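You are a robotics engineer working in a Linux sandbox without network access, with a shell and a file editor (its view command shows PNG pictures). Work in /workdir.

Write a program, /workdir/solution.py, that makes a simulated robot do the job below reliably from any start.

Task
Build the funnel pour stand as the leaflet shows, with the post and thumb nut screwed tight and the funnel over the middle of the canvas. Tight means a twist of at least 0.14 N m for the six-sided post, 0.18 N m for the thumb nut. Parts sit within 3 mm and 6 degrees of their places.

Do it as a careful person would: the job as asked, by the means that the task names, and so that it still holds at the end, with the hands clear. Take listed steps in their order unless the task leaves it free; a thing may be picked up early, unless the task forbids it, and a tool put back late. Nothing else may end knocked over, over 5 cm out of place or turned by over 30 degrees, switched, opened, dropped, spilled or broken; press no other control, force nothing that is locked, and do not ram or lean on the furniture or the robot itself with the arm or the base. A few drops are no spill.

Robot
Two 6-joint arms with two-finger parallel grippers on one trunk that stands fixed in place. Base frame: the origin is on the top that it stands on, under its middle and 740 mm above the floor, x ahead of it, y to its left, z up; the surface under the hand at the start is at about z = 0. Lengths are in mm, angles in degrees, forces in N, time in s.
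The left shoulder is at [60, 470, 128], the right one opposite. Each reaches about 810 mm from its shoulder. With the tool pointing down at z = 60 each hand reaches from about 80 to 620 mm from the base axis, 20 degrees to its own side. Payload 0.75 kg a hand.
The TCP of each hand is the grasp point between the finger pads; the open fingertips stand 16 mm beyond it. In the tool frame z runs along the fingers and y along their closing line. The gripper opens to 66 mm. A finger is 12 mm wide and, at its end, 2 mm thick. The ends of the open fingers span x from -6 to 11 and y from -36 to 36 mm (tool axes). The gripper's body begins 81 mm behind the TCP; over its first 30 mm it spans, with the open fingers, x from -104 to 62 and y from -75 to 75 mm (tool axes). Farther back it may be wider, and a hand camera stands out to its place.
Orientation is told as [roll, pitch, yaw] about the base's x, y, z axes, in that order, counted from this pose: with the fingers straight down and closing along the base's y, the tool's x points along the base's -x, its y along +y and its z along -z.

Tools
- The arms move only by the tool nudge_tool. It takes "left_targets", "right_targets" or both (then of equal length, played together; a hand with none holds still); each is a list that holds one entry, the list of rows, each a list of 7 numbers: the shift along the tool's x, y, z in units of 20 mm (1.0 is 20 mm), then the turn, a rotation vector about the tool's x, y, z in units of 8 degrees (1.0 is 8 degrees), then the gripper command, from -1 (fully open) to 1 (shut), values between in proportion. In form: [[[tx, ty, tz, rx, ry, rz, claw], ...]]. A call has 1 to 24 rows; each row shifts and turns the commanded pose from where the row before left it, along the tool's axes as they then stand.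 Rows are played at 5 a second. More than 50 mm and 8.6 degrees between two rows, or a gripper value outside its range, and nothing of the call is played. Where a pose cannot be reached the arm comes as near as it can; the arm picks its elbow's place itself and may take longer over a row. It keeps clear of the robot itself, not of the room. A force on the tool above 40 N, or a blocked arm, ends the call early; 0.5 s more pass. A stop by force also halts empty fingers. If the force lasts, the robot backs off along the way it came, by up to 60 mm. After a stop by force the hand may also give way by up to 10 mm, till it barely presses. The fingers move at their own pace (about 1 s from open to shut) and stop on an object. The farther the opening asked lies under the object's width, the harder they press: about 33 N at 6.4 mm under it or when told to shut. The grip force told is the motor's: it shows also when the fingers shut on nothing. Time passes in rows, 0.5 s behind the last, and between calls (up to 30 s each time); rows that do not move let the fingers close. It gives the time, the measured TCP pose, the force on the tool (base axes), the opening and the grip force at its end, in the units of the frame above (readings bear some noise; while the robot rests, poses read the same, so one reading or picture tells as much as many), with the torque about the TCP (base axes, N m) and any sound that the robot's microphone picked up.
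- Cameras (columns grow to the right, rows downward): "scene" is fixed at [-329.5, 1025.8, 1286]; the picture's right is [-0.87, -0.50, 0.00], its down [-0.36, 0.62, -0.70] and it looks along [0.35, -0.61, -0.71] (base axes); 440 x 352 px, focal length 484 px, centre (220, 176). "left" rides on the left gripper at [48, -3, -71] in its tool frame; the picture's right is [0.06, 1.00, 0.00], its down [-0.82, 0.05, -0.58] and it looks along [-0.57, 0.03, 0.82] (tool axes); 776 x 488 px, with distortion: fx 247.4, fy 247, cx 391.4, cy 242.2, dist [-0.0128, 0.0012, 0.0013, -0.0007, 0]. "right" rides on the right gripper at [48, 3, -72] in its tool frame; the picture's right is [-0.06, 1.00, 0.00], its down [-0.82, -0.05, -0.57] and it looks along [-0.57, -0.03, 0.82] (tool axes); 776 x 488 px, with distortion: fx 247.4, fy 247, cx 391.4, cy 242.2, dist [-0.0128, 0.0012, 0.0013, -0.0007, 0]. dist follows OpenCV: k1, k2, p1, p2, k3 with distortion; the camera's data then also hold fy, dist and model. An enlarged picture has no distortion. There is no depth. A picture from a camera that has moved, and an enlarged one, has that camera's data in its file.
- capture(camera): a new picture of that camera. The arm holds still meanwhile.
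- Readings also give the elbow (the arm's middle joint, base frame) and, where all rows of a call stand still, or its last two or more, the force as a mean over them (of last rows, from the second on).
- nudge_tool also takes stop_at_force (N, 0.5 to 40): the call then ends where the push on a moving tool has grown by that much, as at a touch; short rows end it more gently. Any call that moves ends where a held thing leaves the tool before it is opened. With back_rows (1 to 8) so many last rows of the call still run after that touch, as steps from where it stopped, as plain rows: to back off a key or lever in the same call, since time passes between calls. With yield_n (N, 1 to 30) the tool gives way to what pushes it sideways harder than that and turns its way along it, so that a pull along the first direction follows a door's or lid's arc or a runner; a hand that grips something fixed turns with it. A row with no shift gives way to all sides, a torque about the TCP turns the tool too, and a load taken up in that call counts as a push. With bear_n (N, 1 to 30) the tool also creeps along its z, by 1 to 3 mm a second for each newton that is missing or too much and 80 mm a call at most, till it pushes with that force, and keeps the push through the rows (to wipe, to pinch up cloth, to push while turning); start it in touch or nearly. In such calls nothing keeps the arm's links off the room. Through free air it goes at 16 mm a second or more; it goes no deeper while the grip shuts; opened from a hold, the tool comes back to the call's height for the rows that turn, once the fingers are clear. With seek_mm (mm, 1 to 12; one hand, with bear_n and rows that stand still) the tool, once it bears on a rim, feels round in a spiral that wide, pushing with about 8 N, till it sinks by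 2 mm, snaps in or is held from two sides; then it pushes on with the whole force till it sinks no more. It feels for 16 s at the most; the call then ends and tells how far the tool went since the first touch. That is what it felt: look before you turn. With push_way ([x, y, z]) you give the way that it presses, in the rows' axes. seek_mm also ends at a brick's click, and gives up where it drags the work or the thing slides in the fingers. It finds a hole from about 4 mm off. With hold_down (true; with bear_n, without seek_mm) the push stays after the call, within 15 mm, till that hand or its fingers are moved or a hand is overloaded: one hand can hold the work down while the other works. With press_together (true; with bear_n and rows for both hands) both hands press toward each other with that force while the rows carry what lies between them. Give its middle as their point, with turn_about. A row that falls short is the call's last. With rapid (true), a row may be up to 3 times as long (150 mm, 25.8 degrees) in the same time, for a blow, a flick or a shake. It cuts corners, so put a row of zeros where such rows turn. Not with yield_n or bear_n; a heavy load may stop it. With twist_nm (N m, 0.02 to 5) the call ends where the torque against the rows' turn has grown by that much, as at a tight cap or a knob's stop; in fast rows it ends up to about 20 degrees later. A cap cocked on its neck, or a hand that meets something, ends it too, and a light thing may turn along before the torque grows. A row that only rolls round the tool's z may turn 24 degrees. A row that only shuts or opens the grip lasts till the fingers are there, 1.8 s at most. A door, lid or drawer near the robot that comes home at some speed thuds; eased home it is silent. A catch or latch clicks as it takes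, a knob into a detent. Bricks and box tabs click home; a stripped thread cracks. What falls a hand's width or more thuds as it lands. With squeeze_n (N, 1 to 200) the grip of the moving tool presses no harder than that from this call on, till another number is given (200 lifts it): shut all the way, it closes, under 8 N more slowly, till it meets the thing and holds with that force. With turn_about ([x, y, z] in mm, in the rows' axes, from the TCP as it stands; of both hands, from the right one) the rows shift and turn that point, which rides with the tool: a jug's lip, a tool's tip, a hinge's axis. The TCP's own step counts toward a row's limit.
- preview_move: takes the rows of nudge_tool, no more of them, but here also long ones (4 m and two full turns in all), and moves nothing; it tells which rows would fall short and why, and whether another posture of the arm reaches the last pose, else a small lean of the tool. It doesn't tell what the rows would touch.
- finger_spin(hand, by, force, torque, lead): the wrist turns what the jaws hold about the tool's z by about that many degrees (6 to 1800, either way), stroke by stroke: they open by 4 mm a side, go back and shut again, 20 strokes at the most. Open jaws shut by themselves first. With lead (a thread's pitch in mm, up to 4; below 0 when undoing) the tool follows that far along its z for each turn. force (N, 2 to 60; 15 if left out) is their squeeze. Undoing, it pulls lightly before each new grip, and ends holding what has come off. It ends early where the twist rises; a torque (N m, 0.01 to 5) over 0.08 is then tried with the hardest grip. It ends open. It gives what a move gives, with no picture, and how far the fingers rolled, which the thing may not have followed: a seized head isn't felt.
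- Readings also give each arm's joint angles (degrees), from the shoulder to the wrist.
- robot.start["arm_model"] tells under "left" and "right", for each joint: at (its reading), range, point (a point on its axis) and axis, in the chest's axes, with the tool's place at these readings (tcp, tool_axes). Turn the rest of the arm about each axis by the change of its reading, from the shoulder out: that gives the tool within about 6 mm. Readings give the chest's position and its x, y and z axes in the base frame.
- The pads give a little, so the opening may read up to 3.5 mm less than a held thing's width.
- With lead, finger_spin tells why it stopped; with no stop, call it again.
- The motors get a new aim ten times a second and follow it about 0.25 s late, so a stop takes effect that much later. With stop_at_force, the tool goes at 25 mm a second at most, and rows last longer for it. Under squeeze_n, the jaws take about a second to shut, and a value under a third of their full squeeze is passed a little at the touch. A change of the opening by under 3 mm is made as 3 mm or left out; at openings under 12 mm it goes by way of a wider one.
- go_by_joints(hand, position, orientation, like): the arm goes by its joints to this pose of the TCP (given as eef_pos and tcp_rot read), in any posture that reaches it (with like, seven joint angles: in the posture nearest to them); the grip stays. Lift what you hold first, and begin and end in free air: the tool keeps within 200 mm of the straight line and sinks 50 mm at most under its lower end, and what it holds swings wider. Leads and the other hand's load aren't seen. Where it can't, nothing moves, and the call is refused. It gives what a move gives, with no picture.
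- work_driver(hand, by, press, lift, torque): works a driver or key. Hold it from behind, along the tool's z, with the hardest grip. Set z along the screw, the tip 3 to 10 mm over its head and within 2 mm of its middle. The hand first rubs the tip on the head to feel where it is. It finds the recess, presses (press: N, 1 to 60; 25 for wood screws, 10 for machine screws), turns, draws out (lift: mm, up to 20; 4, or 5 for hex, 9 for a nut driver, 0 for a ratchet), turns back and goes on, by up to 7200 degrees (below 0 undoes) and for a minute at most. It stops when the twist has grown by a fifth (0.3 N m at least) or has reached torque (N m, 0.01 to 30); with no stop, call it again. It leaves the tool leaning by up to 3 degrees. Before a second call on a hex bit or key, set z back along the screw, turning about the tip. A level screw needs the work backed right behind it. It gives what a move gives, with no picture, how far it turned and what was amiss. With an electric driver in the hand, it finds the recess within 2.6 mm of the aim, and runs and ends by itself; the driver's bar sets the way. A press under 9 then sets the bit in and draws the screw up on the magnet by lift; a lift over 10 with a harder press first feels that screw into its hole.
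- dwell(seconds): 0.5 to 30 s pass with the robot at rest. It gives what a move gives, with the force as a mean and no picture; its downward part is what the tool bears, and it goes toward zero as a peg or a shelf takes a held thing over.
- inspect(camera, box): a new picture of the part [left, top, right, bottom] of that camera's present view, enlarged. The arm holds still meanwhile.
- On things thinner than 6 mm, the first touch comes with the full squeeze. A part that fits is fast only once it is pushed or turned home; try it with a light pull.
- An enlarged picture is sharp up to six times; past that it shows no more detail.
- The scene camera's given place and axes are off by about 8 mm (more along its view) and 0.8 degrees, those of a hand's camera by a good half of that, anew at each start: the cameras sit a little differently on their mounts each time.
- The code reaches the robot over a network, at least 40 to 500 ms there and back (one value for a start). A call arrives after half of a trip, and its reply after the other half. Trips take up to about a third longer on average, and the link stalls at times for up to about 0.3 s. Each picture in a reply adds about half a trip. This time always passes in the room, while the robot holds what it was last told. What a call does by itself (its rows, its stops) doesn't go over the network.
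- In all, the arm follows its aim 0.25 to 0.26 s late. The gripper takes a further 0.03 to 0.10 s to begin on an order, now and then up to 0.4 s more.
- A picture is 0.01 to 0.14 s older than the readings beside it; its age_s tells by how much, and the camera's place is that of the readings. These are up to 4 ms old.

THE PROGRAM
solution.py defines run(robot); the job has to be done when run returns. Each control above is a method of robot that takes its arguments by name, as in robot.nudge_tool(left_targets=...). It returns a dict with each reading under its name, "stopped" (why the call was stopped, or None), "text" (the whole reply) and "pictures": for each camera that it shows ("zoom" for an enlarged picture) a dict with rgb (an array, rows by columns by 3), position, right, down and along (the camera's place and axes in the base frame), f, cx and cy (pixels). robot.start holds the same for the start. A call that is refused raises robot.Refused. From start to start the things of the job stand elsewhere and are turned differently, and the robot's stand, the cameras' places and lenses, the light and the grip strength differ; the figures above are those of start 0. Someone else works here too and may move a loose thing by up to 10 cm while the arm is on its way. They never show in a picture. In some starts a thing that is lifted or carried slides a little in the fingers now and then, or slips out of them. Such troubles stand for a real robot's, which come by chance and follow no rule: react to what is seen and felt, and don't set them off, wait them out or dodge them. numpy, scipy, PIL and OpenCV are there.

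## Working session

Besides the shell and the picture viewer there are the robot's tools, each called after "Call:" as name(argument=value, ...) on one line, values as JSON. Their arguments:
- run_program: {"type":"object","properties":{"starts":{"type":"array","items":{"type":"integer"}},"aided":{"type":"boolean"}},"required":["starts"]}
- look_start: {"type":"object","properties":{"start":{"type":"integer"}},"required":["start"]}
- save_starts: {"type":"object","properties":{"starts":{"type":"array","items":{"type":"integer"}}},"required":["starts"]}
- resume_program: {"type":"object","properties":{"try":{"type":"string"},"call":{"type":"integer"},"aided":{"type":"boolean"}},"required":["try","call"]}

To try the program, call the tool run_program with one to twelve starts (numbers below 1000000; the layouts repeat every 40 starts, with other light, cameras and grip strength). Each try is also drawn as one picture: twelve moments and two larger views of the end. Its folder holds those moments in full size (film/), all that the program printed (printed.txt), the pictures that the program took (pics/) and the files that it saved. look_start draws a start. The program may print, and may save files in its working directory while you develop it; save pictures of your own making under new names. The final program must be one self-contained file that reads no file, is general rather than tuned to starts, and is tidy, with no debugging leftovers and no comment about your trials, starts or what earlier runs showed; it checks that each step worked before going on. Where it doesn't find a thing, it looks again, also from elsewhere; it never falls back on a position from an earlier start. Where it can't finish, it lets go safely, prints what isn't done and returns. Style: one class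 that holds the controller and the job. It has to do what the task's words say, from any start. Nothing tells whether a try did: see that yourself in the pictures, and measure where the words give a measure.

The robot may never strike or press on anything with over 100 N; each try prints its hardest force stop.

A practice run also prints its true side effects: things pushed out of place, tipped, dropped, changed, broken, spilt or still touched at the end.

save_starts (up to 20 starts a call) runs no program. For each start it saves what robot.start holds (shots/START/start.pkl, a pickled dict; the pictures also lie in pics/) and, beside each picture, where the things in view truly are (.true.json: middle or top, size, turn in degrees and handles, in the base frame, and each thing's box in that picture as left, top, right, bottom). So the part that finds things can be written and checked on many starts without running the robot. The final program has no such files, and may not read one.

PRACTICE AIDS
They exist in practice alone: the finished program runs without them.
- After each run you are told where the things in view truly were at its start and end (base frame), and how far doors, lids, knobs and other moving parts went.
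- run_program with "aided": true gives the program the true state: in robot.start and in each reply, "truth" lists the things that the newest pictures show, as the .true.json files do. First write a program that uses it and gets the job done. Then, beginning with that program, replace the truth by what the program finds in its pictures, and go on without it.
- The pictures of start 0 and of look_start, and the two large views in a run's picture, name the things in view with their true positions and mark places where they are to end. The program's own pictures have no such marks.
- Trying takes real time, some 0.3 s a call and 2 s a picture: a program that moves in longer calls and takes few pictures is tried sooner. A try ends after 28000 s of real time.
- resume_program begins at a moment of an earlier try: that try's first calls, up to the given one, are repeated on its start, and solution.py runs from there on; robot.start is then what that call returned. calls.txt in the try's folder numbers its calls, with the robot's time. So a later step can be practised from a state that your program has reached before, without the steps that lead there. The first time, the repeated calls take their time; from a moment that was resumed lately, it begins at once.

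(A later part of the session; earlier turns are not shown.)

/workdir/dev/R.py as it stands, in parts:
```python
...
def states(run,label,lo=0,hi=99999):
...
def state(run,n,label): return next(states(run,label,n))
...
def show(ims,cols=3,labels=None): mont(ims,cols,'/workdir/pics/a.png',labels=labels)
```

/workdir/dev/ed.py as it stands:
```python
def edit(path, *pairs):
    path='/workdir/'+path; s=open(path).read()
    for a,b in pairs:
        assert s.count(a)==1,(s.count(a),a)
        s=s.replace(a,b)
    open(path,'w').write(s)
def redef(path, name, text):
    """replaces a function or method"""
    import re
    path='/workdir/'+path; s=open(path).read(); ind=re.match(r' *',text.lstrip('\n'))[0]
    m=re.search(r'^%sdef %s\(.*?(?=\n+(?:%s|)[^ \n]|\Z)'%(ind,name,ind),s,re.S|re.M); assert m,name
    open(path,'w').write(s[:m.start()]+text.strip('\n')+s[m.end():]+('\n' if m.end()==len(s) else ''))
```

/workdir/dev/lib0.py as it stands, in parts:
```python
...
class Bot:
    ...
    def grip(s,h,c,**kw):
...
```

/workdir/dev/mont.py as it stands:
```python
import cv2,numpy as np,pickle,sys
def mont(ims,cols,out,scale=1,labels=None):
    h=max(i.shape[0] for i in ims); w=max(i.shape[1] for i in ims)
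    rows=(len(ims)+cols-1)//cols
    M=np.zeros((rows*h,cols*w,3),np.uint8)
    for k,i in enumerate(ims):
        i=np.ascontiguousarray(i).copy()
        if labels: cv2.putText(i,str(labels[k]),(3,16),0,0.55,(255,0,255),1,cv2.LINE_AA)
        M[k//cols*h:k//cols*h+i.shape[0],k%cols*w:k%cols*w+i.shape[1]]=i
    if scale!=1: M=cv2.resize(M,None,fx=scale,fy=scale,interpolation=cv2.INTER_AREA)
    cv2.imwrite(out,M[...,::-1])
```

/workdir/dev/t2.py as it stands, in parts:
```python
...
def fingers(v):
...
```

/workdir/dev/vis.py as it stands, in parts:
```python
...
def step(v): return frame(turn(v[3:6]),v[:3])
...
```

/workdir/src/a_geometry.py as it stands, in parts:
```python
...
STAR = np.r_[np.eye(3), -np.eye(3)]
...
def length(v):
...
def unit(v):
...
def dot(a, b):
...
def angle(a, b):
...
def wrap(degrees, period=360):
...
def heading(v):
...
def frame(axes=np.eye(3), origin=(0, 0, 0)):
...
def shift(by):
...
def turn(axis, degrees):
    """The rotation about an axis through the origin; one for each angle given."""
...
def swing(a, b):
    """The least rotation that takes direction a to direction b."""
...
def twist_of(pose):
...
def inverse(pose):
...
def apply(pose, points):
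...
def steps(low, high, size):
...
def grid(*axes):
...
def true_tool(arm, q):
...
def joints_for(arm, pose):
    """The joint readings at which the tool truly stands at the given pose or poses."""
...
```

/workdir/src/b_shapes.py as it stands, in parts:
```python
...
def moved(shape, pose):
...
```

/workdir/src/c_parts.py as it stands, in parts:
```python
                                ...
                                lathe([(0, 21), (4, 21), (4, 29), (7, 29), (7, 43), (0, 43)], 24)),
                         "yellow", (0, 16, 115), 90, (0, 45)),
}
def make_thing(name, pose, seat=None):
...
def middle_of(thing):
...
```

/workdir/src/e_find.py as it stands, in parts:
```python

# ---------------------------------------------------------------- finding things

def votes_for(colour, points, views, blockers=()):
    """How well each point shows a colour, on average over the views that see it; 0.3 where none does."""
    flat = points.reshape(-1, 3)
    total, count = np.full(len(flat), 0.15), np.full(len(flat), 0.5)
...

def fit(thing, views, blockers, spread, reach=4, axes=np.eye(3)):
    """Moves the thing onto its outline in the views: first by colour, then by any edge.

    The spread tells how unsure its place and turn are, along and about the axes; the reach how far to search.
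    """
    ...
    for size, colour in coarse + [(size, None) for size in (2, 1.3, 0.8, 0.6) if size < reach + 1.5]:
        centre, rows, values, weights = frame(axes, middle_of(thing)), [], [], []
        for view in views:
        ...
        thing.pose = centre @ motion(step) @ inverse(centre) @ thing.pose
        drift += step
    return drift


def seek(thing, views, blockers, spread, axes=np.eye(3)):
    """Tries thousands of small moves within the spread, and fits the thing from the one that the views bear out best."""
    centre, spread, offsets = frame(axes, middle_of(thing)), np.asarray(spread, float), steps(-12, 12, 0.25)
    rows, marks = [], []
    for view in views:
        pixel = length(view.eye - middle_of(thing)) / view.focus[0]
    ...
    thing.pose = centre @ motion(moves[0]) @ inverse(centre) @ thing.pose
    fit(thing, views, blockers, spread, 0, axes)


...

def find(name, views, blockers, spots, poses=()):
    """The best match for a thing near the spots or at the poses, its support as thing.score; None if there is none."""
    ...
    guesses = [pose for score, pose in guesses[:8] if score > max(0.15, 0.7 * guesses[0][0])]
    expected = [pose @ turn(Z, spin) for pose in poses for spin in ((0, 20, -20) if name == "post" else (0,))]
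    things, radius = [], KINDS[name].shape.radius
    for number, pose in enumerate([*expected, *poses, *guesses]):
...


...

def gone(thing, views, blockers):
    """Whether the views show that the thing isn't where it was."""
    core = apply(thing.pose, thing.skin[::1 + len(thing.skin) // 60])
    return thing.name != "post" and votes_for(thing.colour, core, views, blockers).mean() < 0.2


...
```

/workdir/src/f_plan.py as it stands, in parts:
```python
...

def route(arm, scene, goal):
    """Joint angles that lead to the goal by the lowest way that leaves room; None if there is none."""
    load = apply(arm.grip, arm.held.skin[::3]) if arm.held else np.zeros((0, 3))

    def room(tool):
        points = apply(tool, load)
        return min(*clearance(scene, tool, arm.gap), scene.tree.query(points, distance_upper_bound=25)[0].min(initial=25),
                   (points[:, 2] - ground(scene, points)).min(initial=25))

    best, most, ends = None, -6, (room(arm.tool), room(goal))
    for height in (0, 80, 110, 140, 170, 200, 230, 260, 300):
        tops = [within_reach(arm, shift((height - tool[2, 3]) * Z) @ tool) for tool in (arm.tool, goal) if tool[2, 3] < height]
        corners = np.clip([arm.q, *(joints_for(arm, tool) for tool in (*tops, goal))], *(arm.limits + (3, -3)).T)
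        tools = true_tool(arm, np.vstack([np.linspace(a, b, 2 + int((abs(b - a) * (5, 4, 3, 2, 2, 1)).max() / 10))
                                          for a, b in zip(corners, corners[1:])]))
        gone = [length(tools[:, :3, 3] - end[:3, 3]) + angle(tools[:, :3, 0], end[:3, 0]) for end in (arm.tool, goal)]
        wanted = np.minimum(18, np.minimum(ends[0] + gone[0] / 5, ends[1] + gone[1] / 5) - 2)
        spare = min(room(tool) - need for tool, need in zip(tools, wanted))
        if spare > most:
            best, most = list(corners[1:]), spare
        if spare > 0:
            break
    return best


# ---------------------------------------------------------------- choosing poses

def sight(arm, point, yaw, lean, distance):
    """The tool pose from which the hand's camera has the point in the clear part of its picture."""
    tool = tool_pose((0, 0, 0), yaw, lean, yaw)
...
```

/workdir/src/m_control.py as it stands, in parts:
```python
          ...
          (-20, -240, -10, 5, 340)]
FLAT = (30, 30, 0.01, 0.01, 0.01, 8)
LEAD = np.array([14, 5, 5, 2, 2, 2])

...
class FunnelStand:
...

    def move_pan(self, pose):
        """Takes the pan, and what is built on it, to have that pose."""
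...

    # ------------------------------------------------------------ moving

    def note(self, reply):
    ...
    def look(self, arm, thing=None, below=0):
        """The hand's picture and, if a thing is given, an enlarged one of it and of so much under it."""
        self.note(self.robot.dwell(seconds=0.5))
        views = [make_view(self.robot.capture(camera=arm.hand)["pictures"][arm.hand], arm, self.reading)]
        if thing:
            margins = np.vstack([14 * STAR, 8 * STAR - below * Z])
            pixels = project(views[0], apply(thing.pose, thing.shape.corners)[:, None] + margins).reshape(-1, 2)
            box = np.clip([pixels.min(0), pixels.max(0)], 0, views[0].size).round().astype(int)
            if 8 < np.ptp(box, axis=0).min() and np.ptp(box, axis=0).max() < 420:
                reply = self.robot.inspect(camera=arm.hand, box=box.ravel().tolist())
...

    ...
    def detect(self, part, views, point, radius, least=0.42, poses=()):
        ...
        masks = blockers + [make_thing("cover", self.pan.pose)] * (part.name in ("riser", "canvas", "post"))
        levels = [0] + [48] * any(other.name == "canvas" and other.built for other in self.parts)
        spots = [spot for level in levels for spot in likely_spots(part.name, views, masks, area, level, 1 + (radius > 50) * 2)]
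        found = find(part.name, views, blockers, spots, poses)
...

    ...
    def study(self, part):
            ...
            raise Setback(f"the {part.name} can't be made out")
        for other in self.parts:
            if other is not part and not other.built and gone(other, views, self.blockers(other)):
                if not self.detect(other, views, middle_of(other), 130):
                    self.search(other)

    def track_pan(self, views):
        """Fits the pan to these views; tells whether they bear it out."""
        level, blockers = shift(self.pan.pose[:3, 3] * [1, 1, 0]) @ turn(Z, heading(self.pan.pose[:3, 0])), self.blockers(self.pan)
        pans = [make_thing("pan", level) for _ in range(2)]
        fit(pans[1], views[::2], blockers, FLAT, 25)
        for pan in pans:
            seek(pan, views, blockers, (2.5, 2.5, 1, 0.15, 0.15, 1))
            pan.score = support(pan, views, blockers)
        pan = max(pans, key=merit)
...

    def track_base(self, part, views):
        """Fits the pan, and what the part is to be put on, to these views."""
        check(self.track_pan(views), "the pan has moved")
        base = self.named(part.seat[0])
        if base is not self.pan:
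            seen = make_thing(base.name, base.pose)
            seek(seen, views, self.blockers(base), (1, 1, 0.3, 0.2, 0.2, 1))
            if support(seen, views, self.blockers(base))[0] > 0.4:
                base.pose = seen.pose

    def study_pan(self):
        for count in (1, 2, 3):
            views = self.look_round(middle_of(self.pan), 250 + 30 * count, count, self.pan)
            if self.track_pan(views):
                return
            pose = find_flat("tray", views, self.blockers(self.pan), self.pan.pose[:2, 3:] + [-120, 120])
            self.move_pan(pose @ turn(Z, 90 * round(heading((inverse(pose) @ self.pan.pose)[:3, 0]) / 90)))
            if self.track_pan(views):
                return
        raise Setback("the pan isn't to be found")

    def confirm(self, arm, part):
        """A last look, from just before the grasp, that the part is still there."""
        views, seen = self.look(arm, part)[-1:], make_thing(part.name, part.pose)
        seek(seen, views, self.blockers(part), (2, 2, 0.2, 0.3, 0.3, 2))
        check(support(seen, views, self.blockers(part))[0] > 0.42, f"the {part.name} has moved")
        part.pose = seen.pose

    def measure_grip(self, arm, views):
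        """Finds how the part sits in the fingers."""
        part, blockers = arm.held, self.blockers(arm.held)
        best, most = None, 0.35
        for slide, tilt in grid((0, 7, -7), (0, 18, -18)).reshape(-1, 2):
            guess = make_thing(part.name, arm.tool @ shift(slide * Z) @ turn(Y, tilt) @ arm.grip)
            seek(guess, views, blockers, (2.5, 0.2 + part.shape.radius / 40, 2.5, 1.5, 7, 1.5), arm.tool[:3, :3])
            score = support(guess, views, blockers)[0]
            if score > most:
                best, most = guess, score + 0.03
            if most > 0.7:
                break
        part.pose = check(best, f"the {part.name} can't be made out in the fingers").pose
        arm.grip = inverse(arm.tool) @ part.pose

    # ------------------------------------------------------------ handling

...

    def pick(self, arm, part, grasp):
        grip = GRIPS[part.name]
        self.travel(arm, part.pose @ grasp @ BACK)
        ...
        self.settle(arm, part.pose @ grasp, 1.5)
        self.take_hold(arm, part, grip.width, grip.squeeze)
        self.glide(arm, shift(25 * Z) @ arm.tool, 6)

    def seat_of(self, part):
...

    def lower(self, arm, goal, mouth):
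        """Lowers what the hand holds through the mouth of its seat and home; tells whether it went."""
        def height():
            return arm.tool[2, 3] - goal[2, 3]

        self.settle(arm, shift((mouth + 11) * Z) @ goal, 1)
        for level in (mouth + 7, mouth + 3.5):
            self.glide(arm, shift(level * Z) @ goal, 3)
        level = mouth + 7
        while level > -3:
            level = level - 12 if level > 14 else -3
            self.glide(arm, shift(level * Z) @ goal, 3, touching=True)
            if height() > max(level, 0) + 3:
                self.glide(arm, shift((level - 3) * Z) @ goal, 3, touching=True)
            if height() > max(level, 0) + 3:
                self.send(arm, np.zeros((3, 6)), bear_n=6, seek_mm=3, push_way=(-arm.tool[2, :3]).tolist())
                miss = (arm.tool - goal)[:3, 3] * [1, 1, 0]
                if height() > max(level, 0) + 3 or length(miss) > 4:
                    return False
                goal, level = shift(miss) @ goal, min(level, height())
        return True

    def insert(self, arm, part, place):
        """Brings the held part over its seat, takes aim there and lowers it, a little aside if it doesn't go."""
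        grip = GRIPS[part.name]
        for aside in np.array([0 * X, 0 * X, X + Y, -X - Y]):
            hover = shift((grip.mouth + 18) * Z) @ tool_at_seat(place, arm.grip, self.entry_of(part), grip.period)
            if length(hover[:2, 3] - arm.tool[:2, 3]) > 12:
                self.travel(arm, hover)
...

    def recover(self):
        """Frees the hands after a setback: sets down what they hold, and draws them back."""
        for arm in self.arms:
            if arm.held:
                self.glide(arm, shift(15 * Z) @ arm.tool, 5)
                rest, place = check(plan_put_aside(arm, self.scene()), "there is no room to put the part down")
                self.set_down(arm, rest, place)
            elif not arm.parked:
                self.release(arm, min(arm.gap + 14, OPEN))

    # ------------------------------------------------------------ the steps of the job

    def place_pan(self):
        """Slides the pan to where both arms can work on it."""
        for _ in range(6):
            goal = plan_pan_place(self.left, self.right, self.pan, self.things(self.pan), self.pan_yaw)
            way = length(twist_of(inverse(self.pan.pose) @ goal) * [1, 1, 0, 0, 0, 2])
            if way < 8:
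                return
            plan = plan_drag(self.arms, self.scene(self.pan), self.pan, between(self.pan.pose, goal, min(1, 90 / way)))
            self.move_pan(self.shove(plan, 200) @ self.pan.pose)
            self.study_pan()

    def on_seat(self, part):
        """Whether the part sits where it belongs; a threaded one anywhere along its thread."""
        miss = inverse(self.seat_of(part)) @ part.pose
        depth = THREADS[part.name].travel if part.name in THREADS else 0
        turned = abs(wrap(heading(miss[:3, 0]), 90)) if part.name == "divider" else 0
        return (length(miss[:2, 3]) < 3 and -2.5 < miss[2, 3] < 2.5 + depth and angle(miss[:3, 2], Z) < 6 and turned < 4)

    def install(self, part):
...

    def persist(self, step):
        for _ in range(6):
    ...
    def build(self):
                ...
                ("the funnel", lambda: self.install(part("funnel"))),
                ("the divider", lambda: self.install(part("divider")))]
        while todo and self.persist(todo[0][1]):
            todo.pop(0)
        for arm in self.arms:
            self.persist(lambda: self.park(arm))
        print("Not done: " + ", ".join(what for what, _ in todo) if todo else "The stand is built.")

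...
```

View /workdir/pics/a.png

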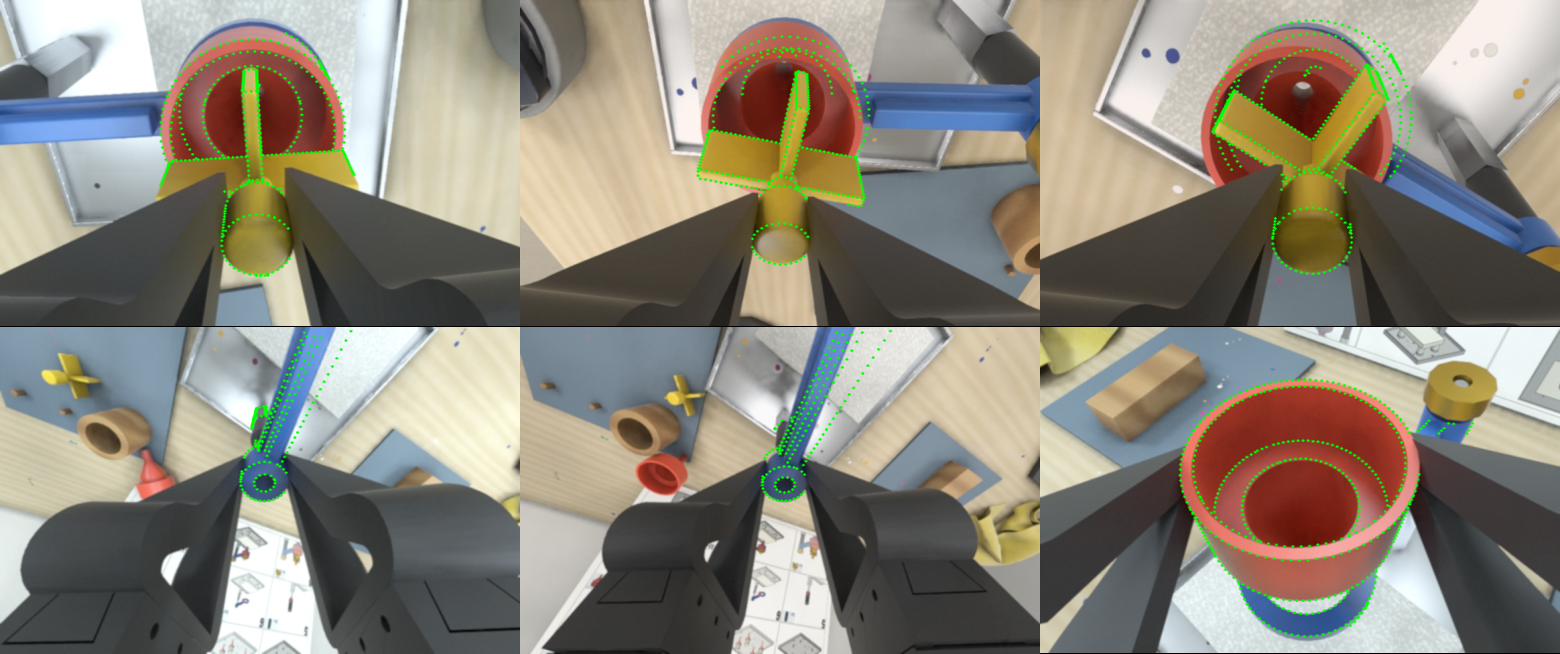

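```bash
cd /workdir/dev; cat > w6.py <<'EOF'
from R import *
for run,n in (('028_start3',403),('028_start3',810),('028_start3',812)):
    J,(a,k)=state(run,n,'travel'); arm,goal=a; scene=J.scene()
    print(n,arm.hand,arm.q,joints_for(arm,goal),'gap',arm.gap,clearance(scene,arm.tool,arm.gap),clearance(scene,goal,arm.gap))
    for height in (0,200,230,260,300):
        tops = [within_reach(arm, shift((height - tool[2, 3]) * Z) @ tool) for tool in (arm.tool, goal) if tool[2, 3] < height]
        corners = np.clip([arm.q, *(joints_for(arm, tool) for tool in (*tops, goal))], *(arm.limits + (3, -3)).T)
        print(' h',height,[t[:3,3] for t in tops])
        for a,b in zip(corners,corners[1:]):
            tools=true_tool(arm,np.linspace(a,b,12)); print('   ',np.array([min(clearance(scene,t,arm.gap)) for t in tools]),tools[6][:3,3])
EOF
python3 w6.py; cd ../runs;  cut -c1-150 028_start2/out.txt | grep -v "on_seat False\|confirm\|track_pan True\|take_hold" | awk '/STEP 3/{p=1} /STEP 9/{p=0} p' | grep -v "lower True\|plan_move\|measure_grip" | head -90
```

```text
403 right [ 62.5  31.3  62.4   1.6  88.  139.7] [ 59.2  17.9  63.8   6.1  90.1 153.4] gap 33.3 (np.float64(10.244881014098413), np.float64(25.0)) (np.float64(25.0), np.float64(25.0))
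 h 0 []
    [10.2 10.1  9.9  9.6  9.4 10.3 13.2 22.7 25.  25.  25.  25. ] [285.8 -34.2 192.7]
 h 200 [array([285. , -21.5, 200. ])]
    [10.2 10.6 10.7 10.8 10.8 10.8 10.6 10.5 12.  11.3 14.  18.8] [285.8 -19.7 169.8]
    [18.8 22.9 25.  25.  25.  25.  25.  25.  25.  25.  25.  25. ] [285.  -35.5 223.2]
 h 230 [array([285. , -21.5, 230. ])]
    [10.2 11.  10.8 10.4 10.  10.8 11.5 15.3 23.2 25.  25.  25. ] [287.2 -17.1 186.7]
    [25. 25. 25. 25. 25. 25. 25. 25. 25. 25. 25. 25.] [285.7 -34.3 237.6]
 h 260 [array([277.8, -35.8, 260. ]), array([283.3, -49.1, 260. ])]
    [10.2 10.5 10.5 10.3 11.5 12.5 22.4 25.  25.  25.  25.  25. ] [284.2 -23.  203.5]
    [25. 25. 25. 25. 25. 25. 25. 25. 25. 25. 25. 25.] [282.1 -41.3 261.1]
    [25. 25. 25. 25. 25. 25. 25. 25. 25. 25. 25. 25.] [283.4 -48.9 249.5]
 h 300 [array([267. , -57.3, 300. ]), array([283.3, -49.1, 300. ])]
    [10.2 10.   9.3  9.6 14.6 25.  25.  25.  25.  25.  25.  25. ] [280.1 -31.1 226.7]
    [25. 25. 25. 25. 25. 25. 25. 25. 25. 25. 25. 25.] [276.4 -52.1 299.8]
    [25. 25. 25. 25. 25. 25. 25. 25. 25. 25. 25. 25.] [284.3 -47.1 268.4]
810 right [101.6   7.2 119.9 -85.9  60.5 -54.2] [ 82.   22.9  57.   -8.9  99.  -95.7] gap 65.6 (np.float64(10.283867378193136), np.float64(25.0)) (np.float64(25.0), np.float64(25.0))
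 h 0 []
    [10.3  7.3 13.6 12.2  6.1 -0.8 -1.9 -1.9  2.6 13.8 23.8 25. ] [187.3 -30.9 196.2]
 h 200 [array([142.6, -34.7, 200. ])]
    [10.3 10.5 10.4 10.4 10.3 10.3 10.3 10.3 10.  10.1 10.2 10.3] [142.6 -34.4 184.7]
    [10.3 10.5 14.9 16.5  9.6  1.6  1.5 -3.   7.  15.7 25.  25. ] [183.2 -30.6 211.7]
 h 230 [array([142.6, -34.7, 230. ])]
    [10.3 10.2  9.9  9.6  9.9  9.1  9.1  9.1  9.3  9.5  9.8 10.3] [142.7 -33.5 201.1]
    [10.3 12.1 15.2 22.7 13.7  3.3 -2.7  3.1 10.3 17.  25.  25. ] [179.7 -29.9 225.3]
 h 260 [array([142.6, -34.7, 260. ]), array([153.7,  -5.8, 260. ])]
    [10.3  9.7  9.2  9.   8.3  7.6  7.6  7.8  8.1  8.7  9.3 10.3] [142.8 -32.1 217.5]
    [10.3 18.5 25.  25.  11.4  6.  10.8 17.  23.  25.  25.  25. ] [177.2 -26.7 253.9]
    [25. 25. 25. 25. 25. 25. 25. 25. 25. 25. 25. 25.] [153.8  -5.4 246.6]
 h 300 [array([142.6, -34.7, 300. ]), array([153.7,  -5.8, 300. ])]
    [10.3  8.8  7.8  6.7  5.3  4.8  5.4  5.2  8.3 18.4 25.  25. ] [142.9 -29.2 239.3]
    [25.  25.  25.  20.6 24.3 25.  25.  25.  25.  25.  25.  25. ] [174.1 -19.6 298.9]
    [25. 25. 25. 25. 25. 25. 25. 25. 25. 25. 25. 25.] [154.7  -2.2 266.3]
812 right [108.3   3.2 121.7 -80.8  66.1 -56.4] [ 82.   22.9  57.   -8.9  99.  -95.7] gap 65.6 (np.float64(9.275668613610051), np.float64(25.0)) (np.float64(25.0), np.float64(25.0))
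 h 0 []
    [  9.3   3.4   0.7   7.8   6.9   1.3  -9.8 -13.2  -7.4   5.2  25.   25. ] [159.7 -39.9 200.8]
 h 200 [array([108.6, -58.3, 200. ])]
    [9.3 9.3 9.2 9.2 9.1 9.1 9.1 9.2 9.2 9.2 9.3 9.4] [108.6 -58.1 191.2]
    [  9.4   4.    1.3   7.5  12.5   4.2  -6.4 -10.5  -4.8  10.2  25.   25. ] [157.8 -39.9 210.2]
 h 230 [array([108.6, -58.3, 230. ])]
    [9.3 9.  8.8 8.6 8.6 8.6 8.6 8.7 8.9 9.1 9.3 9.7] [108.5 -57.5 207.6]
    [ 9.7  4.6  0.2  5.7 17.9  8.2 -2.2 -6.4  3.4 15.7 25.  25. ] [154.9 -39.6 224.4]
 h 260 [array([108.6, -58.3, 260. ]), array([153.7,  -5.8, 260. ])]
    [ 9.3  8.6  8.   7.7  7.5  7.4  7.5  7.7  8.   8.5  9.2 10. ] [108.3 -56.2 223.9]
    [10.  13.  21.9 25.  19.1  5.5  2.6 12.2 24.6 25.  25.  25. ] [152.7 -36.6 253.5]
    [25. 25. 25. 25. 25. 25. 25. 25. 25. 25. 25. 25.] [153.8  -5.4 246.6]
 h 300 [array([108.6, -58.3, 300. ]), array([153.7,  -5.8, 300. ])]
    [ 9.3  7.6  6.6  5.6  5.1  4.8  4.9  5.4 13.2 19.  25.  25. ] [107.8 -53.5 245.8]
    [25.  25.  25.  25.  20.8 25.  25.  25.  25.  25.  25.  25. ] [149.5 -29.5 299.2]
    [25. 25. 25. 25. 25. 25. 25. 25. 25. 25. 25. 25.] [154.7  -2.2 266.3]
#98   STEP 3
#98   install riser
#109    find riser [330.5 158.5  13.8] t93 h40 0.74/0.71 
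#120    insert right riser
#125      SETBACK the riser is held askew
#125  recover
#126    set_down right
#135  STEP 3
#135  install riser
#145    find riser [405.5 148.1  13.9] t94 h92 0.75/0.82 
#158    insert right riser
#185    find riser [232.9  29.2   8.4] t0 h115 0.83/0.12 
#185    on_seat True [-1.5 -0.2 -0.4] 
#185  STEP 4
#185  install riser
#193    find riser [392.1 277.5   5.8] t0 h-95 0.84/0.86 
#203    insert left riser
#227    find riser [219.3 -90.8   9. ] t1 h-174 0.78/0.22 
#227    on_seat True [-0.3 -0.4  0.4] 
#227  STEP 5
#227  install riser
#237    find riser [233.3 168.4   7.1] t0 h-3 0.82/0.92 
#248    insert left riser
#272    find riser [161.2  36.4   8.5] t0 h-165 0.81/-0.02 
#272    on_seat True [-0.3 -0.2 -0.1] 
#272  STEP 6
#272  install riser
#280    find riser [342.4 227.1   6.5] t0 h123 0.85/0.76 
#289    insert left riser
#314    find riser [146.9 -83.2   8.7] t0 h155 0.79/-0.04 
#314    on_seat True [ 0.7 -0.1  0.3] 
#314  STEP 7
#314  install_canvas
#324    find canvas [275.6 275.5  41.7] t0 h90 0.74/0.87 
#324    move_canvas canvas
#324      plan_canvas 5.4 pick [277.6 212.3  49.7] lean 90>80 tilt 30 place [195.3  35.9  46.3] lean 90>-107 tilt 25 (4s)
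#359    find canvas [192.6 -24.5  39.2] t0 h-97 0.67/0.26 
#359    shove 0.0
#369    = left from [199.9  63.6  59. ] lean 1>-24 by [-1.  -9.2  0. ] got [  0.2 -10.4  -0. ] 
#378    find canvas [193.5 -28.3  39.1] t0 h-96 0.68/0.24 
#378    shove 0.0
#390    = left from [256.3 -34.7  60. ] lean 1>-31 by [-9.9  1.1 -0.1] got [-10.1   2.5   0. ] 
#400    find canvas [191.4 -28.2  38.8] t0 h-96 0.70/0.25 
#400    shove 0.0
#410    = left from [254.5 -34.8  59.4] lean 0>-42 by [-7.9  0.9 -0.1] got [-6.8  2.3 -0. ] 
#420    find canvas [190.3 -27.4  39. ] t0 h-96 0.70/0.26 
#420  STEP 8
#420  install post
#428    find post [ 407.8 -345.8    5.7] t4 h19 0.34/0.07 
#428    find post [ 418.7 -368.8   16.1] t86 h91 0.18/0.13 (3s)
#428    search post
#437      find post [ 440.9 -334.6   22.9] t96 h-22 0.20/0.17 
#446      find post [ 455.2 -219.6   67. ] t92 h179 0.24/0.11 
#456      find post [ 498.3 -122.7   17.9] t95 h-134 0.39/0.29 
#465      find post [ 163.9 -446.6    6.7] t85 h102 0.21/0.11 
#474      find post [117.3   7.9   9. ] t86 h-171 0.29/0.15 (3s)
#485      find post [497.8 143.8  14.5] t93 h23 0.35/0.44 
#494      find post [124.6  80.5  23.1] t93 h104 0.28/0.14 (3s)
#503      find post [251.5 328.   64.3] t90 h-42 0.14/0.10 
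#512      find post [429.  376.4   1.9] t84 h-146 0.24/0.19 
#512      SETBACK the post isn't to be found
#512  recover
#514  STEP 8
#514  install post
#523    find post [ 409.  -343.1    6.3] t0 h1 0.78/0.13 
#535    insert right post
#548      STOP stopped in row 3 (right hand): it sank and bears again, or is held from two sides; the com touch: [1.5, -0.3, -9.4]
#562    find post [295.1 -39.4  13.9] t0 h45 0.67/0.18 
#562    gone nut 
#562    find nut [ 274.8 -135.7   63.8] t38 h-62 0.37/0.41 
#562    search nut
#572      find nut [ 214.6 -244.3    7.7] t35 h-111 0.39/0.59 
#581      find nut [ 211.7 -249.2    6.6] t2 h2 0.61/0.55 
#581    on_seat True [0.  0.6 4.8] 
#581  tighten post
#624    STOP stopped in row 3 (right hand): the torque grew by the amount asked; the commanded pose is 
#624    roll q5 -94 T[-17.  -1.  -8.] F[ 0.1 -1.1 -0.5] gap 20.9 
#626    STOP stopped in row 3 (right hand): the torque grew by the amount asked; the commanded pose is 
#626    roll q5 -91 T[-11. -50. -13.] F[-4.5 -7.5 -2. ] gap 20.9 
#638  find post [294.4 -41.    9.4] t0 h-15 0.61/0.11 
#638  gone nut 
#638  find nut [ 329.1 -168.2   63.9] t89 h-179 0.30/0.23 
#638  search nut
#647    find nut [ 209.1 -255.     7.8] t40 h66 0.40/0.48 
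#656    find nut [ 211.7 -249.2    6.8] t2 h-2 0.64/0.58 
```

```bash
cd /workdir/dev; cat > w7.py <<'EOF'
from R import *
ims=[]
for run,n in (('028_start2',562),('028_start2',572),('028_start2',581)):
    for J,(a,k) in states(run,'detect',n,n):
        part,views=a[:2]
        if part.name!='nut': continue
        c=np.array([211.7,-249.2,14])
        for v in views[:3]:
            u=project(v,c); print(n,u,in_sight(v,c[None],J.blockers(part)),length(v.eye-c))
            if (u>30).all() and (u<v.size-30).all():
                x,y=u.astype(int); crop=np.asarray(v.rgb)[y-30:y+30,x-30:x+30]; L=likeness(v,crop.astype(np.float32),part.colour)
                ims.append(np.hstack([cv2.resize(crop,None,fx=3,fy=3),cv2.resize(np.dstack([L*255]*3).astype(np.uint8),None,fx=3,fy=3)])); print('   ',100*(log_colour(sample(v,project(v,np.array([c+(10,0,7),c+(-10,0,7),c+(0,10,7)]))))-v.arm.tint).ravel())
        break
show(ims,4)
EOF
python3 w7.py
```

```text
562 [346.8 287.9] [ True] 385.1569862775453
    [  0.9 -18.2 541.5   0.9 -28.9 541.5   0.5 -20.7 540.7]
562 [  59.4 1344.4] [False] 385.15464334788714
562 [ 64.7 -28.9] [False] 317.2325248639791
572 [389.5 143.8] [ True] 282.4953984868435
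    [ 22.  -96.6 510.3  21.9 -97.5 507.5  22.2 -98.9 514.6]
572 [386.4 134.1] [ True] 281.28423960481746
    [  26.6 -102.7  468.1   27.  -105.   473.8   26.8 -103.3  477.6]
572 [402.  133.5] [ True] 280.8833346992003
    [  8.7 -62.4 543.1  10.4 -63.1 543.1  13.6 -69.  542.7]
581 [495.8 177.8] [ True] 307.22420051466423
    [ 24.6 -99.9 494.3  23.5 -98.  495.6  24.  -97.7 493.7]
581 [514.3  52.6] [ True] 266.1714942459507
    [ 21.3 -96.4 533.1  18.5 -92.  539.1  16.6 -86.5 541.1]
581 [366.   -3.7] [False] 202.88995582603428
```

View /workdir/pics/a.png

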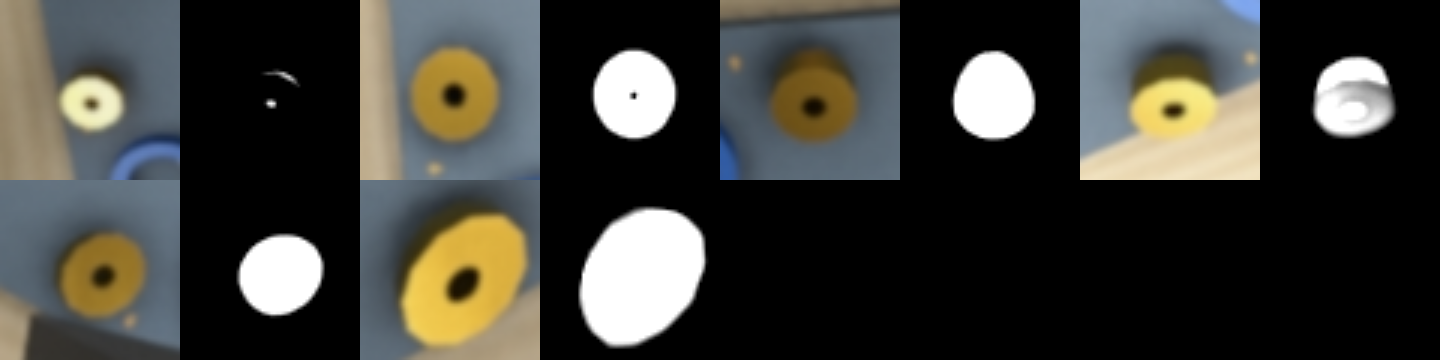

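```bash
cd /workdir/dev; cat > e1.py <<'EOF'
from ed import *
E='src/e_find.py'; M='src/m_control.py'; F='src/f_plan.py'; C='src/c_parts.py'
edit(E,('def fit(thing, views, blockers, spread, reach=4, axes=np.eye(3)):','def fit(thing, views, blockers, spread, reach=4, pivot=None):'),
 ("The spread tells how unsure its place and turn are, along and about the axes; the reach how far to search.",
  "The spread tells how unsure its place and turn are, about its middle or in the pivot's frame; the reach how far to search."),
 ("centre, rows, values, weights = frame(axes, middle_of(thing)), [], [], []","centre, rows, values, weights = shift(middle_of(thing)) if pivot is None else pivot, [], [], []"),
 ("        drift += step\n    return drift\n","        drift += step\n"),
 ("def seek(thing, views, blockers, spread, axes=np.eye(3)):","def seek(thing, views, blockers, spread, pivot=None):"),
 ("""    centre, spread, offsets = frame(axes, middle_of(thing)), np.asarray(spread, float), steps(-12, 12, 0.25)
    rows, marks = [], []
""","""    centre, spread = shift(middle_of(thing)) if pivot is None else pivot, np.asarray(spread, float)
    offsets, rows, marks = steps(-12, 12, 0.25), [], []
"""),
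 ("fit(thing, views, blockers, spread, 0, axes)","fit(thing, views, blockers, spread, 0, pivot)"),
 ("def find(name,",'''def refit(thing, views, blockers, spread, reach=0):
    """A copy of the thing, with its support, fitted from its pose and from where its colour leads within the reach."""
    copies = [make_thing(thing.name, thing.pose) for _ in range(1 + (reach > 0))]
    for copy in copies[1:]:
        fit(copy, views, blockers, FLAT, reach)
    for copy in copies:
        seek(copy, views, blockers, spread)
        copy.score = support(copy, views, blockers)
    return max(copies, key=merit)


def find(name,'''),
 ("# ---------------------------------------------------------------- finding things\n","# ---------------------------------------------------------------- finding things\n\nFLAT = (30, 30, 0.01, 0.01, 0.01, 8)\n\n"),
 ('''    expected = [pose @ turn(Z, spin) for pose in poses for spin in ((0, 20, -20) if name == "post" else (0,))]
''','''    expected = [shift(4 * way) @ pose @ turn(Z, spin) for pose in poses
                for way, spin in ([(0 * X, 0), (X, 20), (-X, -20), (Y, 0), (-Y, 30)] if name == "post" else [(0 * X, 0)])]
'''),
)
redef(E,'gone','''def gone(thing, views, blockers):
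    """Whether the views show that the thing isn't where it was."""
    core = apply(thing.pose, thing.skin[::1 + len(thing.skin) // 60])
    return thing.name != "post" and all(votes_for(thing.colour, core, [view], blockers).mean() < 0.2 for view in views[:2])
''')
edit(E,('''thing.name != "post" and all(votes_for(thing.colour, core, [view], blockers).mean() < 0.2 for view in views[:2])''',
 '''thing.name != "post" and votes_for(thing.colour, core, views, blockers).mean() < 0.09'''))
edit(C,('"yellow", (0, 16, 115), 90, (0, 45))','"yellow", (0, 16, 40, 115), 90, (0, 45))'))
redef(F,'route','''def route(arm, scene, goal):
    """Joint angles that lead to the goal by the lowest way that leaves room, else by the roomiest; None if all touch."""
    load = apply(arm.grip, arm.held.skin[::3]) if arm.held else np.zeros((0, 3))

    def room(tool):
        points = apply(tool, load)
        return min(*clearance(scene, tool, arm.gap), scene.tree.query(points, distance_upper_bound=25)[0].min(initial=25),
                   (points[:, 2] - ground(scene, points)).min(initial=25))

    def climb(tool, height):
        rises = np.linspace(0, height - tool[2, 3], 2 + int(abs(height - tool[2, 3]) / 60))[1:]
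        return [within_reach(arm, shift(rise * Z) @ tool) for rise in rises if rise > 0]

    best, most, ends = None, -np.inf, (room(arm.tool), room(goal))
    for height in (0, 80, 110, 140, 170, 200, 230, 260, 300, 350):
        stages = [*climb(arm.tool, height), *climb(goal, height)[::-1], goal]
        corners = np.clip([arm.q, *joints_for(arm, np.array(stages))], *(arm.limits + (3, -3)).T)
        tools = true_tool(arm, np.vstack([np.linspace(a, b, 2 + int((abs(b - a) * (5, 4, 3, 2, 2, 1)).max() / 10))
                                          for a, b in zip(corners, corners[1:])]))
        gone = [length(tools[:, :3, 3] - end[:3, 3]) + angle(tools[:, :3, 0], end[:3, 0]) / 2 for end in (arm.tool, goal)]
        wanted = np.minimum(18, np.minimum(ends[0] + gone[0] / 7, ends[1] + gone[1] / 7) - 2)
        rooms = np.array([room(tool) for tool in tools])
        spare = (rooms - wanted).min() - height / 500
        if spare > most and (rooms > np.minimum(wanted - 2, 3)).all():
            best, most = list(corners[1:]), spare
        if most > -height / 500:
            break
    return best
''')
edit(M,('FLAT = (30, 30, 0.01, 0.01, 0.01, 8)\nLEAD = np.array([14, 5, 5, 2, 2, 2])','LEAD = np.array([9, 4, 4, 3, 3, 3])'))
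redef(M,'move_pan','''    def over(self, base):
        """A board or the pan, and the things on it."""
        into, size = inverse(base.pose), base.shape.corners.max(0)
        return [thing for thing in self.things() if (abs(apply(into, middle_of(thing))) < size)[:2].all()]
''')
edit(M,('''    # ------------------------------------------------------------ moving
''','''    def carry(self, base, pose):
        """Takes a board or the pan to have that pose, and the things on it to have gone along."""
        move = pose @ inverse(base.pose)
        for thing in self.over(base):
            thing.pose = move @ thing.pose

    # ------------------------------------------------------------ moving
'''),
 ('''        if thing:
            margins = np.vstack([14 * STAR, 8 * STAR - below * Z])
            pixels = project(views[0], apply(thing.pose, thing.shape.corners)[:, None] + margins).reshape(-1, 2)
''','''        if thing:
            corners = thing.shape.corners[length(thing.shape.corners[:, :2]) < (35 if below else np.inf)]
            margins = np.vstack([14 * STAR, 12 * STAR - below * Z])
            pixels = project(views[0], apply(thing.pose, corners)[:, None] + margins).reshape(-1, 2)
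'''),
 ("if a thing is given, an enlarged one of it and of so much under it.","if a thing is given, an enlarged one of it, or of its hub and so much under that."),
 ('''        levels = [0] + [48] * any(other.name == "canvas" and other.built for other in self.parts)
''','''        seated = radius > 50 and part.seat and self.named(part.seat[0]).built
        poses = [*poses, self.entry_of(part)] if seated else poses
        levels = [0] + [48] * any(other.name == "canvas" and other.built for other in self.parts)
        levels += [140] if seated and part.name == "divider" else []
'''),
 ('''        for other in self.parts:
            if other is not part and not other.built and gone(other, views, self.blockers(other)):
                if not self.detect(other, views, middle_of(other), 130):
                    self.search(other)
''','''        for other in self.parts:
            if other is not part and not other.built and gone(other, views, self.blockers(other)):
                if not self.detect(other, views, middle_of(other), 130, poses=[other.pose]):
                    self.detect(other, self.look_round(middle_of(other), 280, 2), middle_of(other), 130, poses=[other.pose])
'''),
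 ("self.move_pan(self.shove(plan, 200) @ self.pan.pose)","self.carry(self.pan, self.shove(plan, 200, 3) @ self.pan.pose)"),
)
redef(M,'track_pan','''    def track_pan(self, views):
        """Fits the pan to these views; tells whether they bear it out."""
        level = make_thing("pan", shift(self.pan.pose[:3, 3] * [1, 1, 0]) @ turn(Z, heading(self.pan.pose[:3, 0])))
        seen = refit(level, views, self.blockers(self.pan), (2.5, 2.5, 1, 0.15, 0.15, 1), 25)
        if merit(seen) > 1.15:
            self.carry(self.pan, seen.pose)
        return merit(seen) > 1.15
''')
redef(M,'track_base','''    def track_base(self, part, views):
        """Fits the pan, and what the part is to be put on, to these views."""
        base, found = self.named(part.seat[0]), self.track_pan(views)
        if base is not self.pan:
            spread, reach = ((0.7, 0.7, 0.3, 0.1, 0.1, 1), 0) if base.name == "post" else ((2, 2, 0.3, 0.2, 0.2, 1.5), 7)
            seen = refit(base, views, self.blockers(base), spread, reach)
            found = seen.score[0] > 0.4 or found and base.name == "post"
            base.pose = seen.pose if seen.score[0] > 0.4 else base.pose
        check(found, f"the {base.name} has moved")
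''')
redef(M,'study_pan','''    def study_pan(self):
        """Finds the pan anew, and follows the boards beside it."""
        for count in (1, 2, 3):
            views = self.look_round(middle_of(self.pan), 250 + 30 * count, count, self.pan)
            if not self.track_pan(views):
                pose = find_flat("tray", views, self.blockers(self.pan), self.pan.pose[:2, 3:] + [-120, 120])
                self.carry(self.pan, pose @ turn(Z, 90 * round(heading((inverse(pose) @ self.pan.pose)[:3, 0]) / 90)))
                if not self.track_pan(views):
                    continue
            for board in self.fixtures[:2]:
                seen = refit(board, views, self.blockers(), (2, 2, 0.01, 0.01, 0.01, 1), 15)
                if seen.score[0] > 0.5 and length(twist_of(inverse(board.pose) @ seen.pose)) > 2:
                    self.carry(board, seen.pose)
            return
        raise Setback("the pan isn't to be found")
''')
redef(M,'confirm','''    def confirm(self, arm, part):
        """A last look, from just before the grasp, that the part is still there."""
        seen = refit(part, self.look(arm, part)[-1:], self.blockers(part), (2, 2, 0.2, 0.3, 0.3, 2))
        check(seen.score[0] > 0.42, f"the {part.name} has moved")
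        part.pose = seen.pose
''')
redef(M,'measure_grip','''    def measure_grip(self, arm, views):
        """Finds how the part sits in the fingers."""
        part, blockers = arm.held, self.blockers(arm.held)
        best, most, sway = None, 0.35, min(18, 700 / part.shape.radius)
        spins = (0, 7, -7) if GRIPS.get(part.name, GRIPS["nut"]).period else (0,)
        for slide, tilt, spin in sorted(grid((0, 7, -7), (0, sway, -sway, 2 * sway, -2 * sway), spins).reshape(-1, 3), key=length):
            guess = make_thing(part.name, arm.tool @ shift(slide * Z) @ turn(Y, tilt) @ arm.grip @ turn(Z, spin))
            seek(guess, views, blockers, (2, 0.5, 2, 1.5, sway / 2.5, 3), arm.tool @ shift(9 * Z))
            score = support(guess, views, blockers)[0]
            if score > most:
                best, most = guess, score + 0.03
            if most > 0.7:
                break
        part.pose = check(best, f"the {part.name} can't be made out in the fingers").pose
        arm.grip = inverse(arm.tool) @ part.pose
''')
edit(M,('''        self.take_hold(arm, part, grip.width, grip.squeeze)
        self.glide(arm, shift(25 * Z) @ arm.tool, 6)
''','''        self.take_hold(arm, part, grip.width, grip.squeeze)
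        self.lift(arm)
'''),
('''    def pick(self, arm, part, grasp):
''','''    def lift(self, arm):
        """Raises the held part straight up, till it is clear of whatever it stood on or in."""
        skin, points = apply(arm.held.pose, arm.held.skin), self.scene().points
        top = points[cKDTree(skin[:, :2]).query(points[:, :2])[0] < 5, 2].max(initial=0)
        self.glide(arm, within_reach(arm, shift(np.clip(top + 10 - skin[:, 2].min(), 22, 100) * Z) @ arm.tool, 0), 6)

    def pick(self, arm, part, grasp):
'''),
("                self.glide(arm, shift(15 * Z) @ arm.tool, 5)\n","                self.lift(arm)\n"),
('''    def lower(self, arm, goal, mouth):''','''    def feel_down(self, arm, goal, level):
        """Sinks in short steps to that level over the goal, the wrist steering the part's foot; tells whether it got there."""
        heights = [np.inf, np.inf, np.inf, (arm.tool - goal)[2, 3]]
        while heights[-1] > level and heights[-4] - heights[-1] > 1.5:
            wrist = apply(arm.tool, -arm.links[2] * Z)
            foot = arm.held.pose[:3, 3] - wrist
            miss = ((goal - arm.tool) @ arm.grip)[:3, 3] * [0.6, 0.6, 0]
            self.glide(arm, shift(wrist - 1.5 * Z) @ swing(foot, foot + miss) @ shift(-wrist) @ arm.tool)
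            heights.append((arm.tool - goal)[2, 3])
        return heights[-1] <= level

    def lower(self, arm, goal, mouth):'''))
redef(M,'lower','''    def lower(self, arm, goal, mouth):
        """Lowers what the hand holds through the mouth of its seat and home; tells whether it went."""
        def height():
            return (arm.tool - goal)[2, 3]

        self.settle(arm, shift((mouth + 14) * Z) @ goal, 1.5)
        self.glide(arm, shift((mouth + 8) * Z) @ goal, 3)
        for _ in range(3):
            level = height() if self.feel_down(arm, goal, mouth - 4) else -3
            while level > -3 and height() < level + 5:
                level = min(level, height()) - 12 if height() > 14 else -3
                self.glide(arm, shift(level * Z) @ goal, 3, touching=True)
            if height() < min(4.5, mouth / 2):
                return True
            if arm.held.seat[0] not in ("pan", "post"):
                break
            before = height()
            self.send(arm, np.zeros((3, 6)), bear_n=6, seek_mm=3, push_way=(-arm.tool[2, :3]).tolist())
            miss = (arm.tool - goal)[:3, 3] * [1, 1, 0]
            if height() > before - 1.5 or length(miss) > 5:
                break
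            goal = shift(miss) @ goal
        return False
''')
edit(M,("for aside in np.array([0 * X, 0 * X, X + Y, -X - Y]):","for aside in 1.2 * np.array([0 * X, 0 * X, X, -X, Y, -Y]):"),
 ("if length(hover[:2, 3] - arm.tool[:2, 3]) > 12:","if length(twist_of(inverse(arm.tool) @ hover)) > 20:"))
redef(M,'shove','''    def shove(self, plan, pinch, rise=0):
        """Pushes something with the fingers, or pinches it, raises it so much and draws it along; tells how the hand moved.

        The joints are soft, so their aim runs ahead of them till they follow.
        """
        arm, goal = check(plan, "there is no room for the hand").arm, plan.move @ plan.tool
        self.travel(arm, plan.tool @ BACK)
        self.set_gap(arm, plan.gap)
        self.settle(arm, plan.tool @ shift(-20 * Z), 1.2)
        self.glide(arm, plan.tool, 6)
        self.settle(arm, plan.tool, 1.5)
        if pinch:
            self.set_gap(arm, 0, pinch)
        start, way = arm.tool, (goal - arm.tool)[:2, 3]
        target, aim = joints_for(arm, shift(rise * Z) @ goal), joints_for(arm, shift(3 * rise * Z) @ start)
        for _ in range(14):
            rest = dot((goal - arm.tool)[:2, 3], unit(way))
            if rest < 0.5 + length(way) / 25:
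                break
            ahead = arm.q + np.clip(aim - arm.q + (target - arm.q) * min(0.8, 22 / rest), -LEAD, LEAD)
            self.follow(arm, np.linspace(aim, ahead, 5), touching=True)
            aim = arm.q if self.reading["stopped"] else ahead
        move = shift((arm.tool - start)[:3, 3] * [1, 1, 0])
        self.release(arm, plan.gap)
        return move
''')
edit(M,("def recover(self):","def free_hands(self):"),('"""Frees the hands after a setback: sets down what they hold, and draws them back."""','"""Sets down what the hands hold, and draws them back."""'),
('''    # ------------------------------------------------------------ the steps of the job
''','''    def recover(self):
        """After a setback: frees the hands, and makes sure of the pan."""
        self.free_hands()
        if self.pan:
            self.study_pan()
        if self.pan and self.pan.built:
            self.place_pan(30)

    # ------------------------------------------------------------ the steps of the job
'''),
("def place_pan(self):","def place_pan(self, slack=8):"),
("goal = plan_pan_place(self.left, self.right, self.pan, self.things(self.pan), self.pan_yaw)","goal = plan_pan_place(self.left, self.right, self.pan, self.things(*self.over(self.pan)), self.pan_yaw)"),
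("            if way < 8:\n                return\n","            if way < slack:\n                break\n"),
("            self.study_pan()\n\n    def on_seat","            self.study_pan()\n        self.pan.built = True\n\n    def on_seat"),
)
redef(M,'on_seat','''    def on_seat(self, part):
        """Whether the part sits where it belongs; a threaded one anywhere along its thread."""
        miss = inverse(self.seat_of(part)) @ part.pose
        high = 2 + (THREADS[part.name].travel + GRIPS[part.name].mouth / 2 if part.name in THREADS else 1.5)
        turned = abs(wrap(heading(miss[:3, 0]), 90)) if part.name == "divider" else 0
        return length(miss[:2, 3]) < 6 and -4 < miss[2, 3] < high and angle(miss[:3, 2], Z) < 7 and turned < 4
''')
redef(M,'persist','''    def persist(self, step, mend):
        """Tries a step several times, mending things in between; tells whether it succeeded."""
        for attempt in range(8):
            try:
                if attempt:
                    mend()
                step()
                return True
            except (Setback, self.robot.Refused) as trouble:
                print("Setback:", trouble)
        return False
''')
edit(M,('''        while todo and self.persist(todo[0][1]):
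            todo.pop(0)
        for arm in self.arms:
            self.persist(lambda: self.park(arm))
''','''        while todo and self.persist(todo[0][1], self.recover):
            todo.pop(0)
        self.persist(self.withdraw, self.free_hands)
'''),
('''    def persist(''','''    def withdraw(self):
        check(not any(arm.held for arm in self.arms), "a hand isn't free")
        for arm in self.arms:
            self.park(arm)

    def persist('''),
('''                ("the divider", lambda: self.install(part("divider")))]''','''                ("the divider", lambda: self.install(part("divider"))),
                ("the funnel's place over the canvas", self.square_up)]'''))
EOF
python3 e1.py; grep -n "def screw_on_nut" -A16 ../src/m_control.py
```

```text
629:    def screw_on_nut(self):
630-        """Tightens the nut, which drags the ring arm clockwise; turning that on clockwise keeps the nut tight."""
631-        nut, ring = self.named("nut"), self.named("ring arm")
632-        self.screw_on(nut)
633-        for _ in range(6):
634-            offset = self.ring_offset()
635-            if abs(offset) < 0.7:
636-                return
637-            by = -offset + 8 * (offset < 0)
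638-            self.shove(plan_ring_turn(self.arms, self.scene(ring), ring, by), 15)
639-            ring.pose = ring.pose @ turn(Z, by)
640-            self.tighten(nut)
641-        raise Setback("the ring arm won't come over the canvas's middle")
642-
643-    def withdraw(self):
644-        check(not any(arm.held for arm in self.arms), "a hand isn't free")
645-        for arm in self.arms:
```

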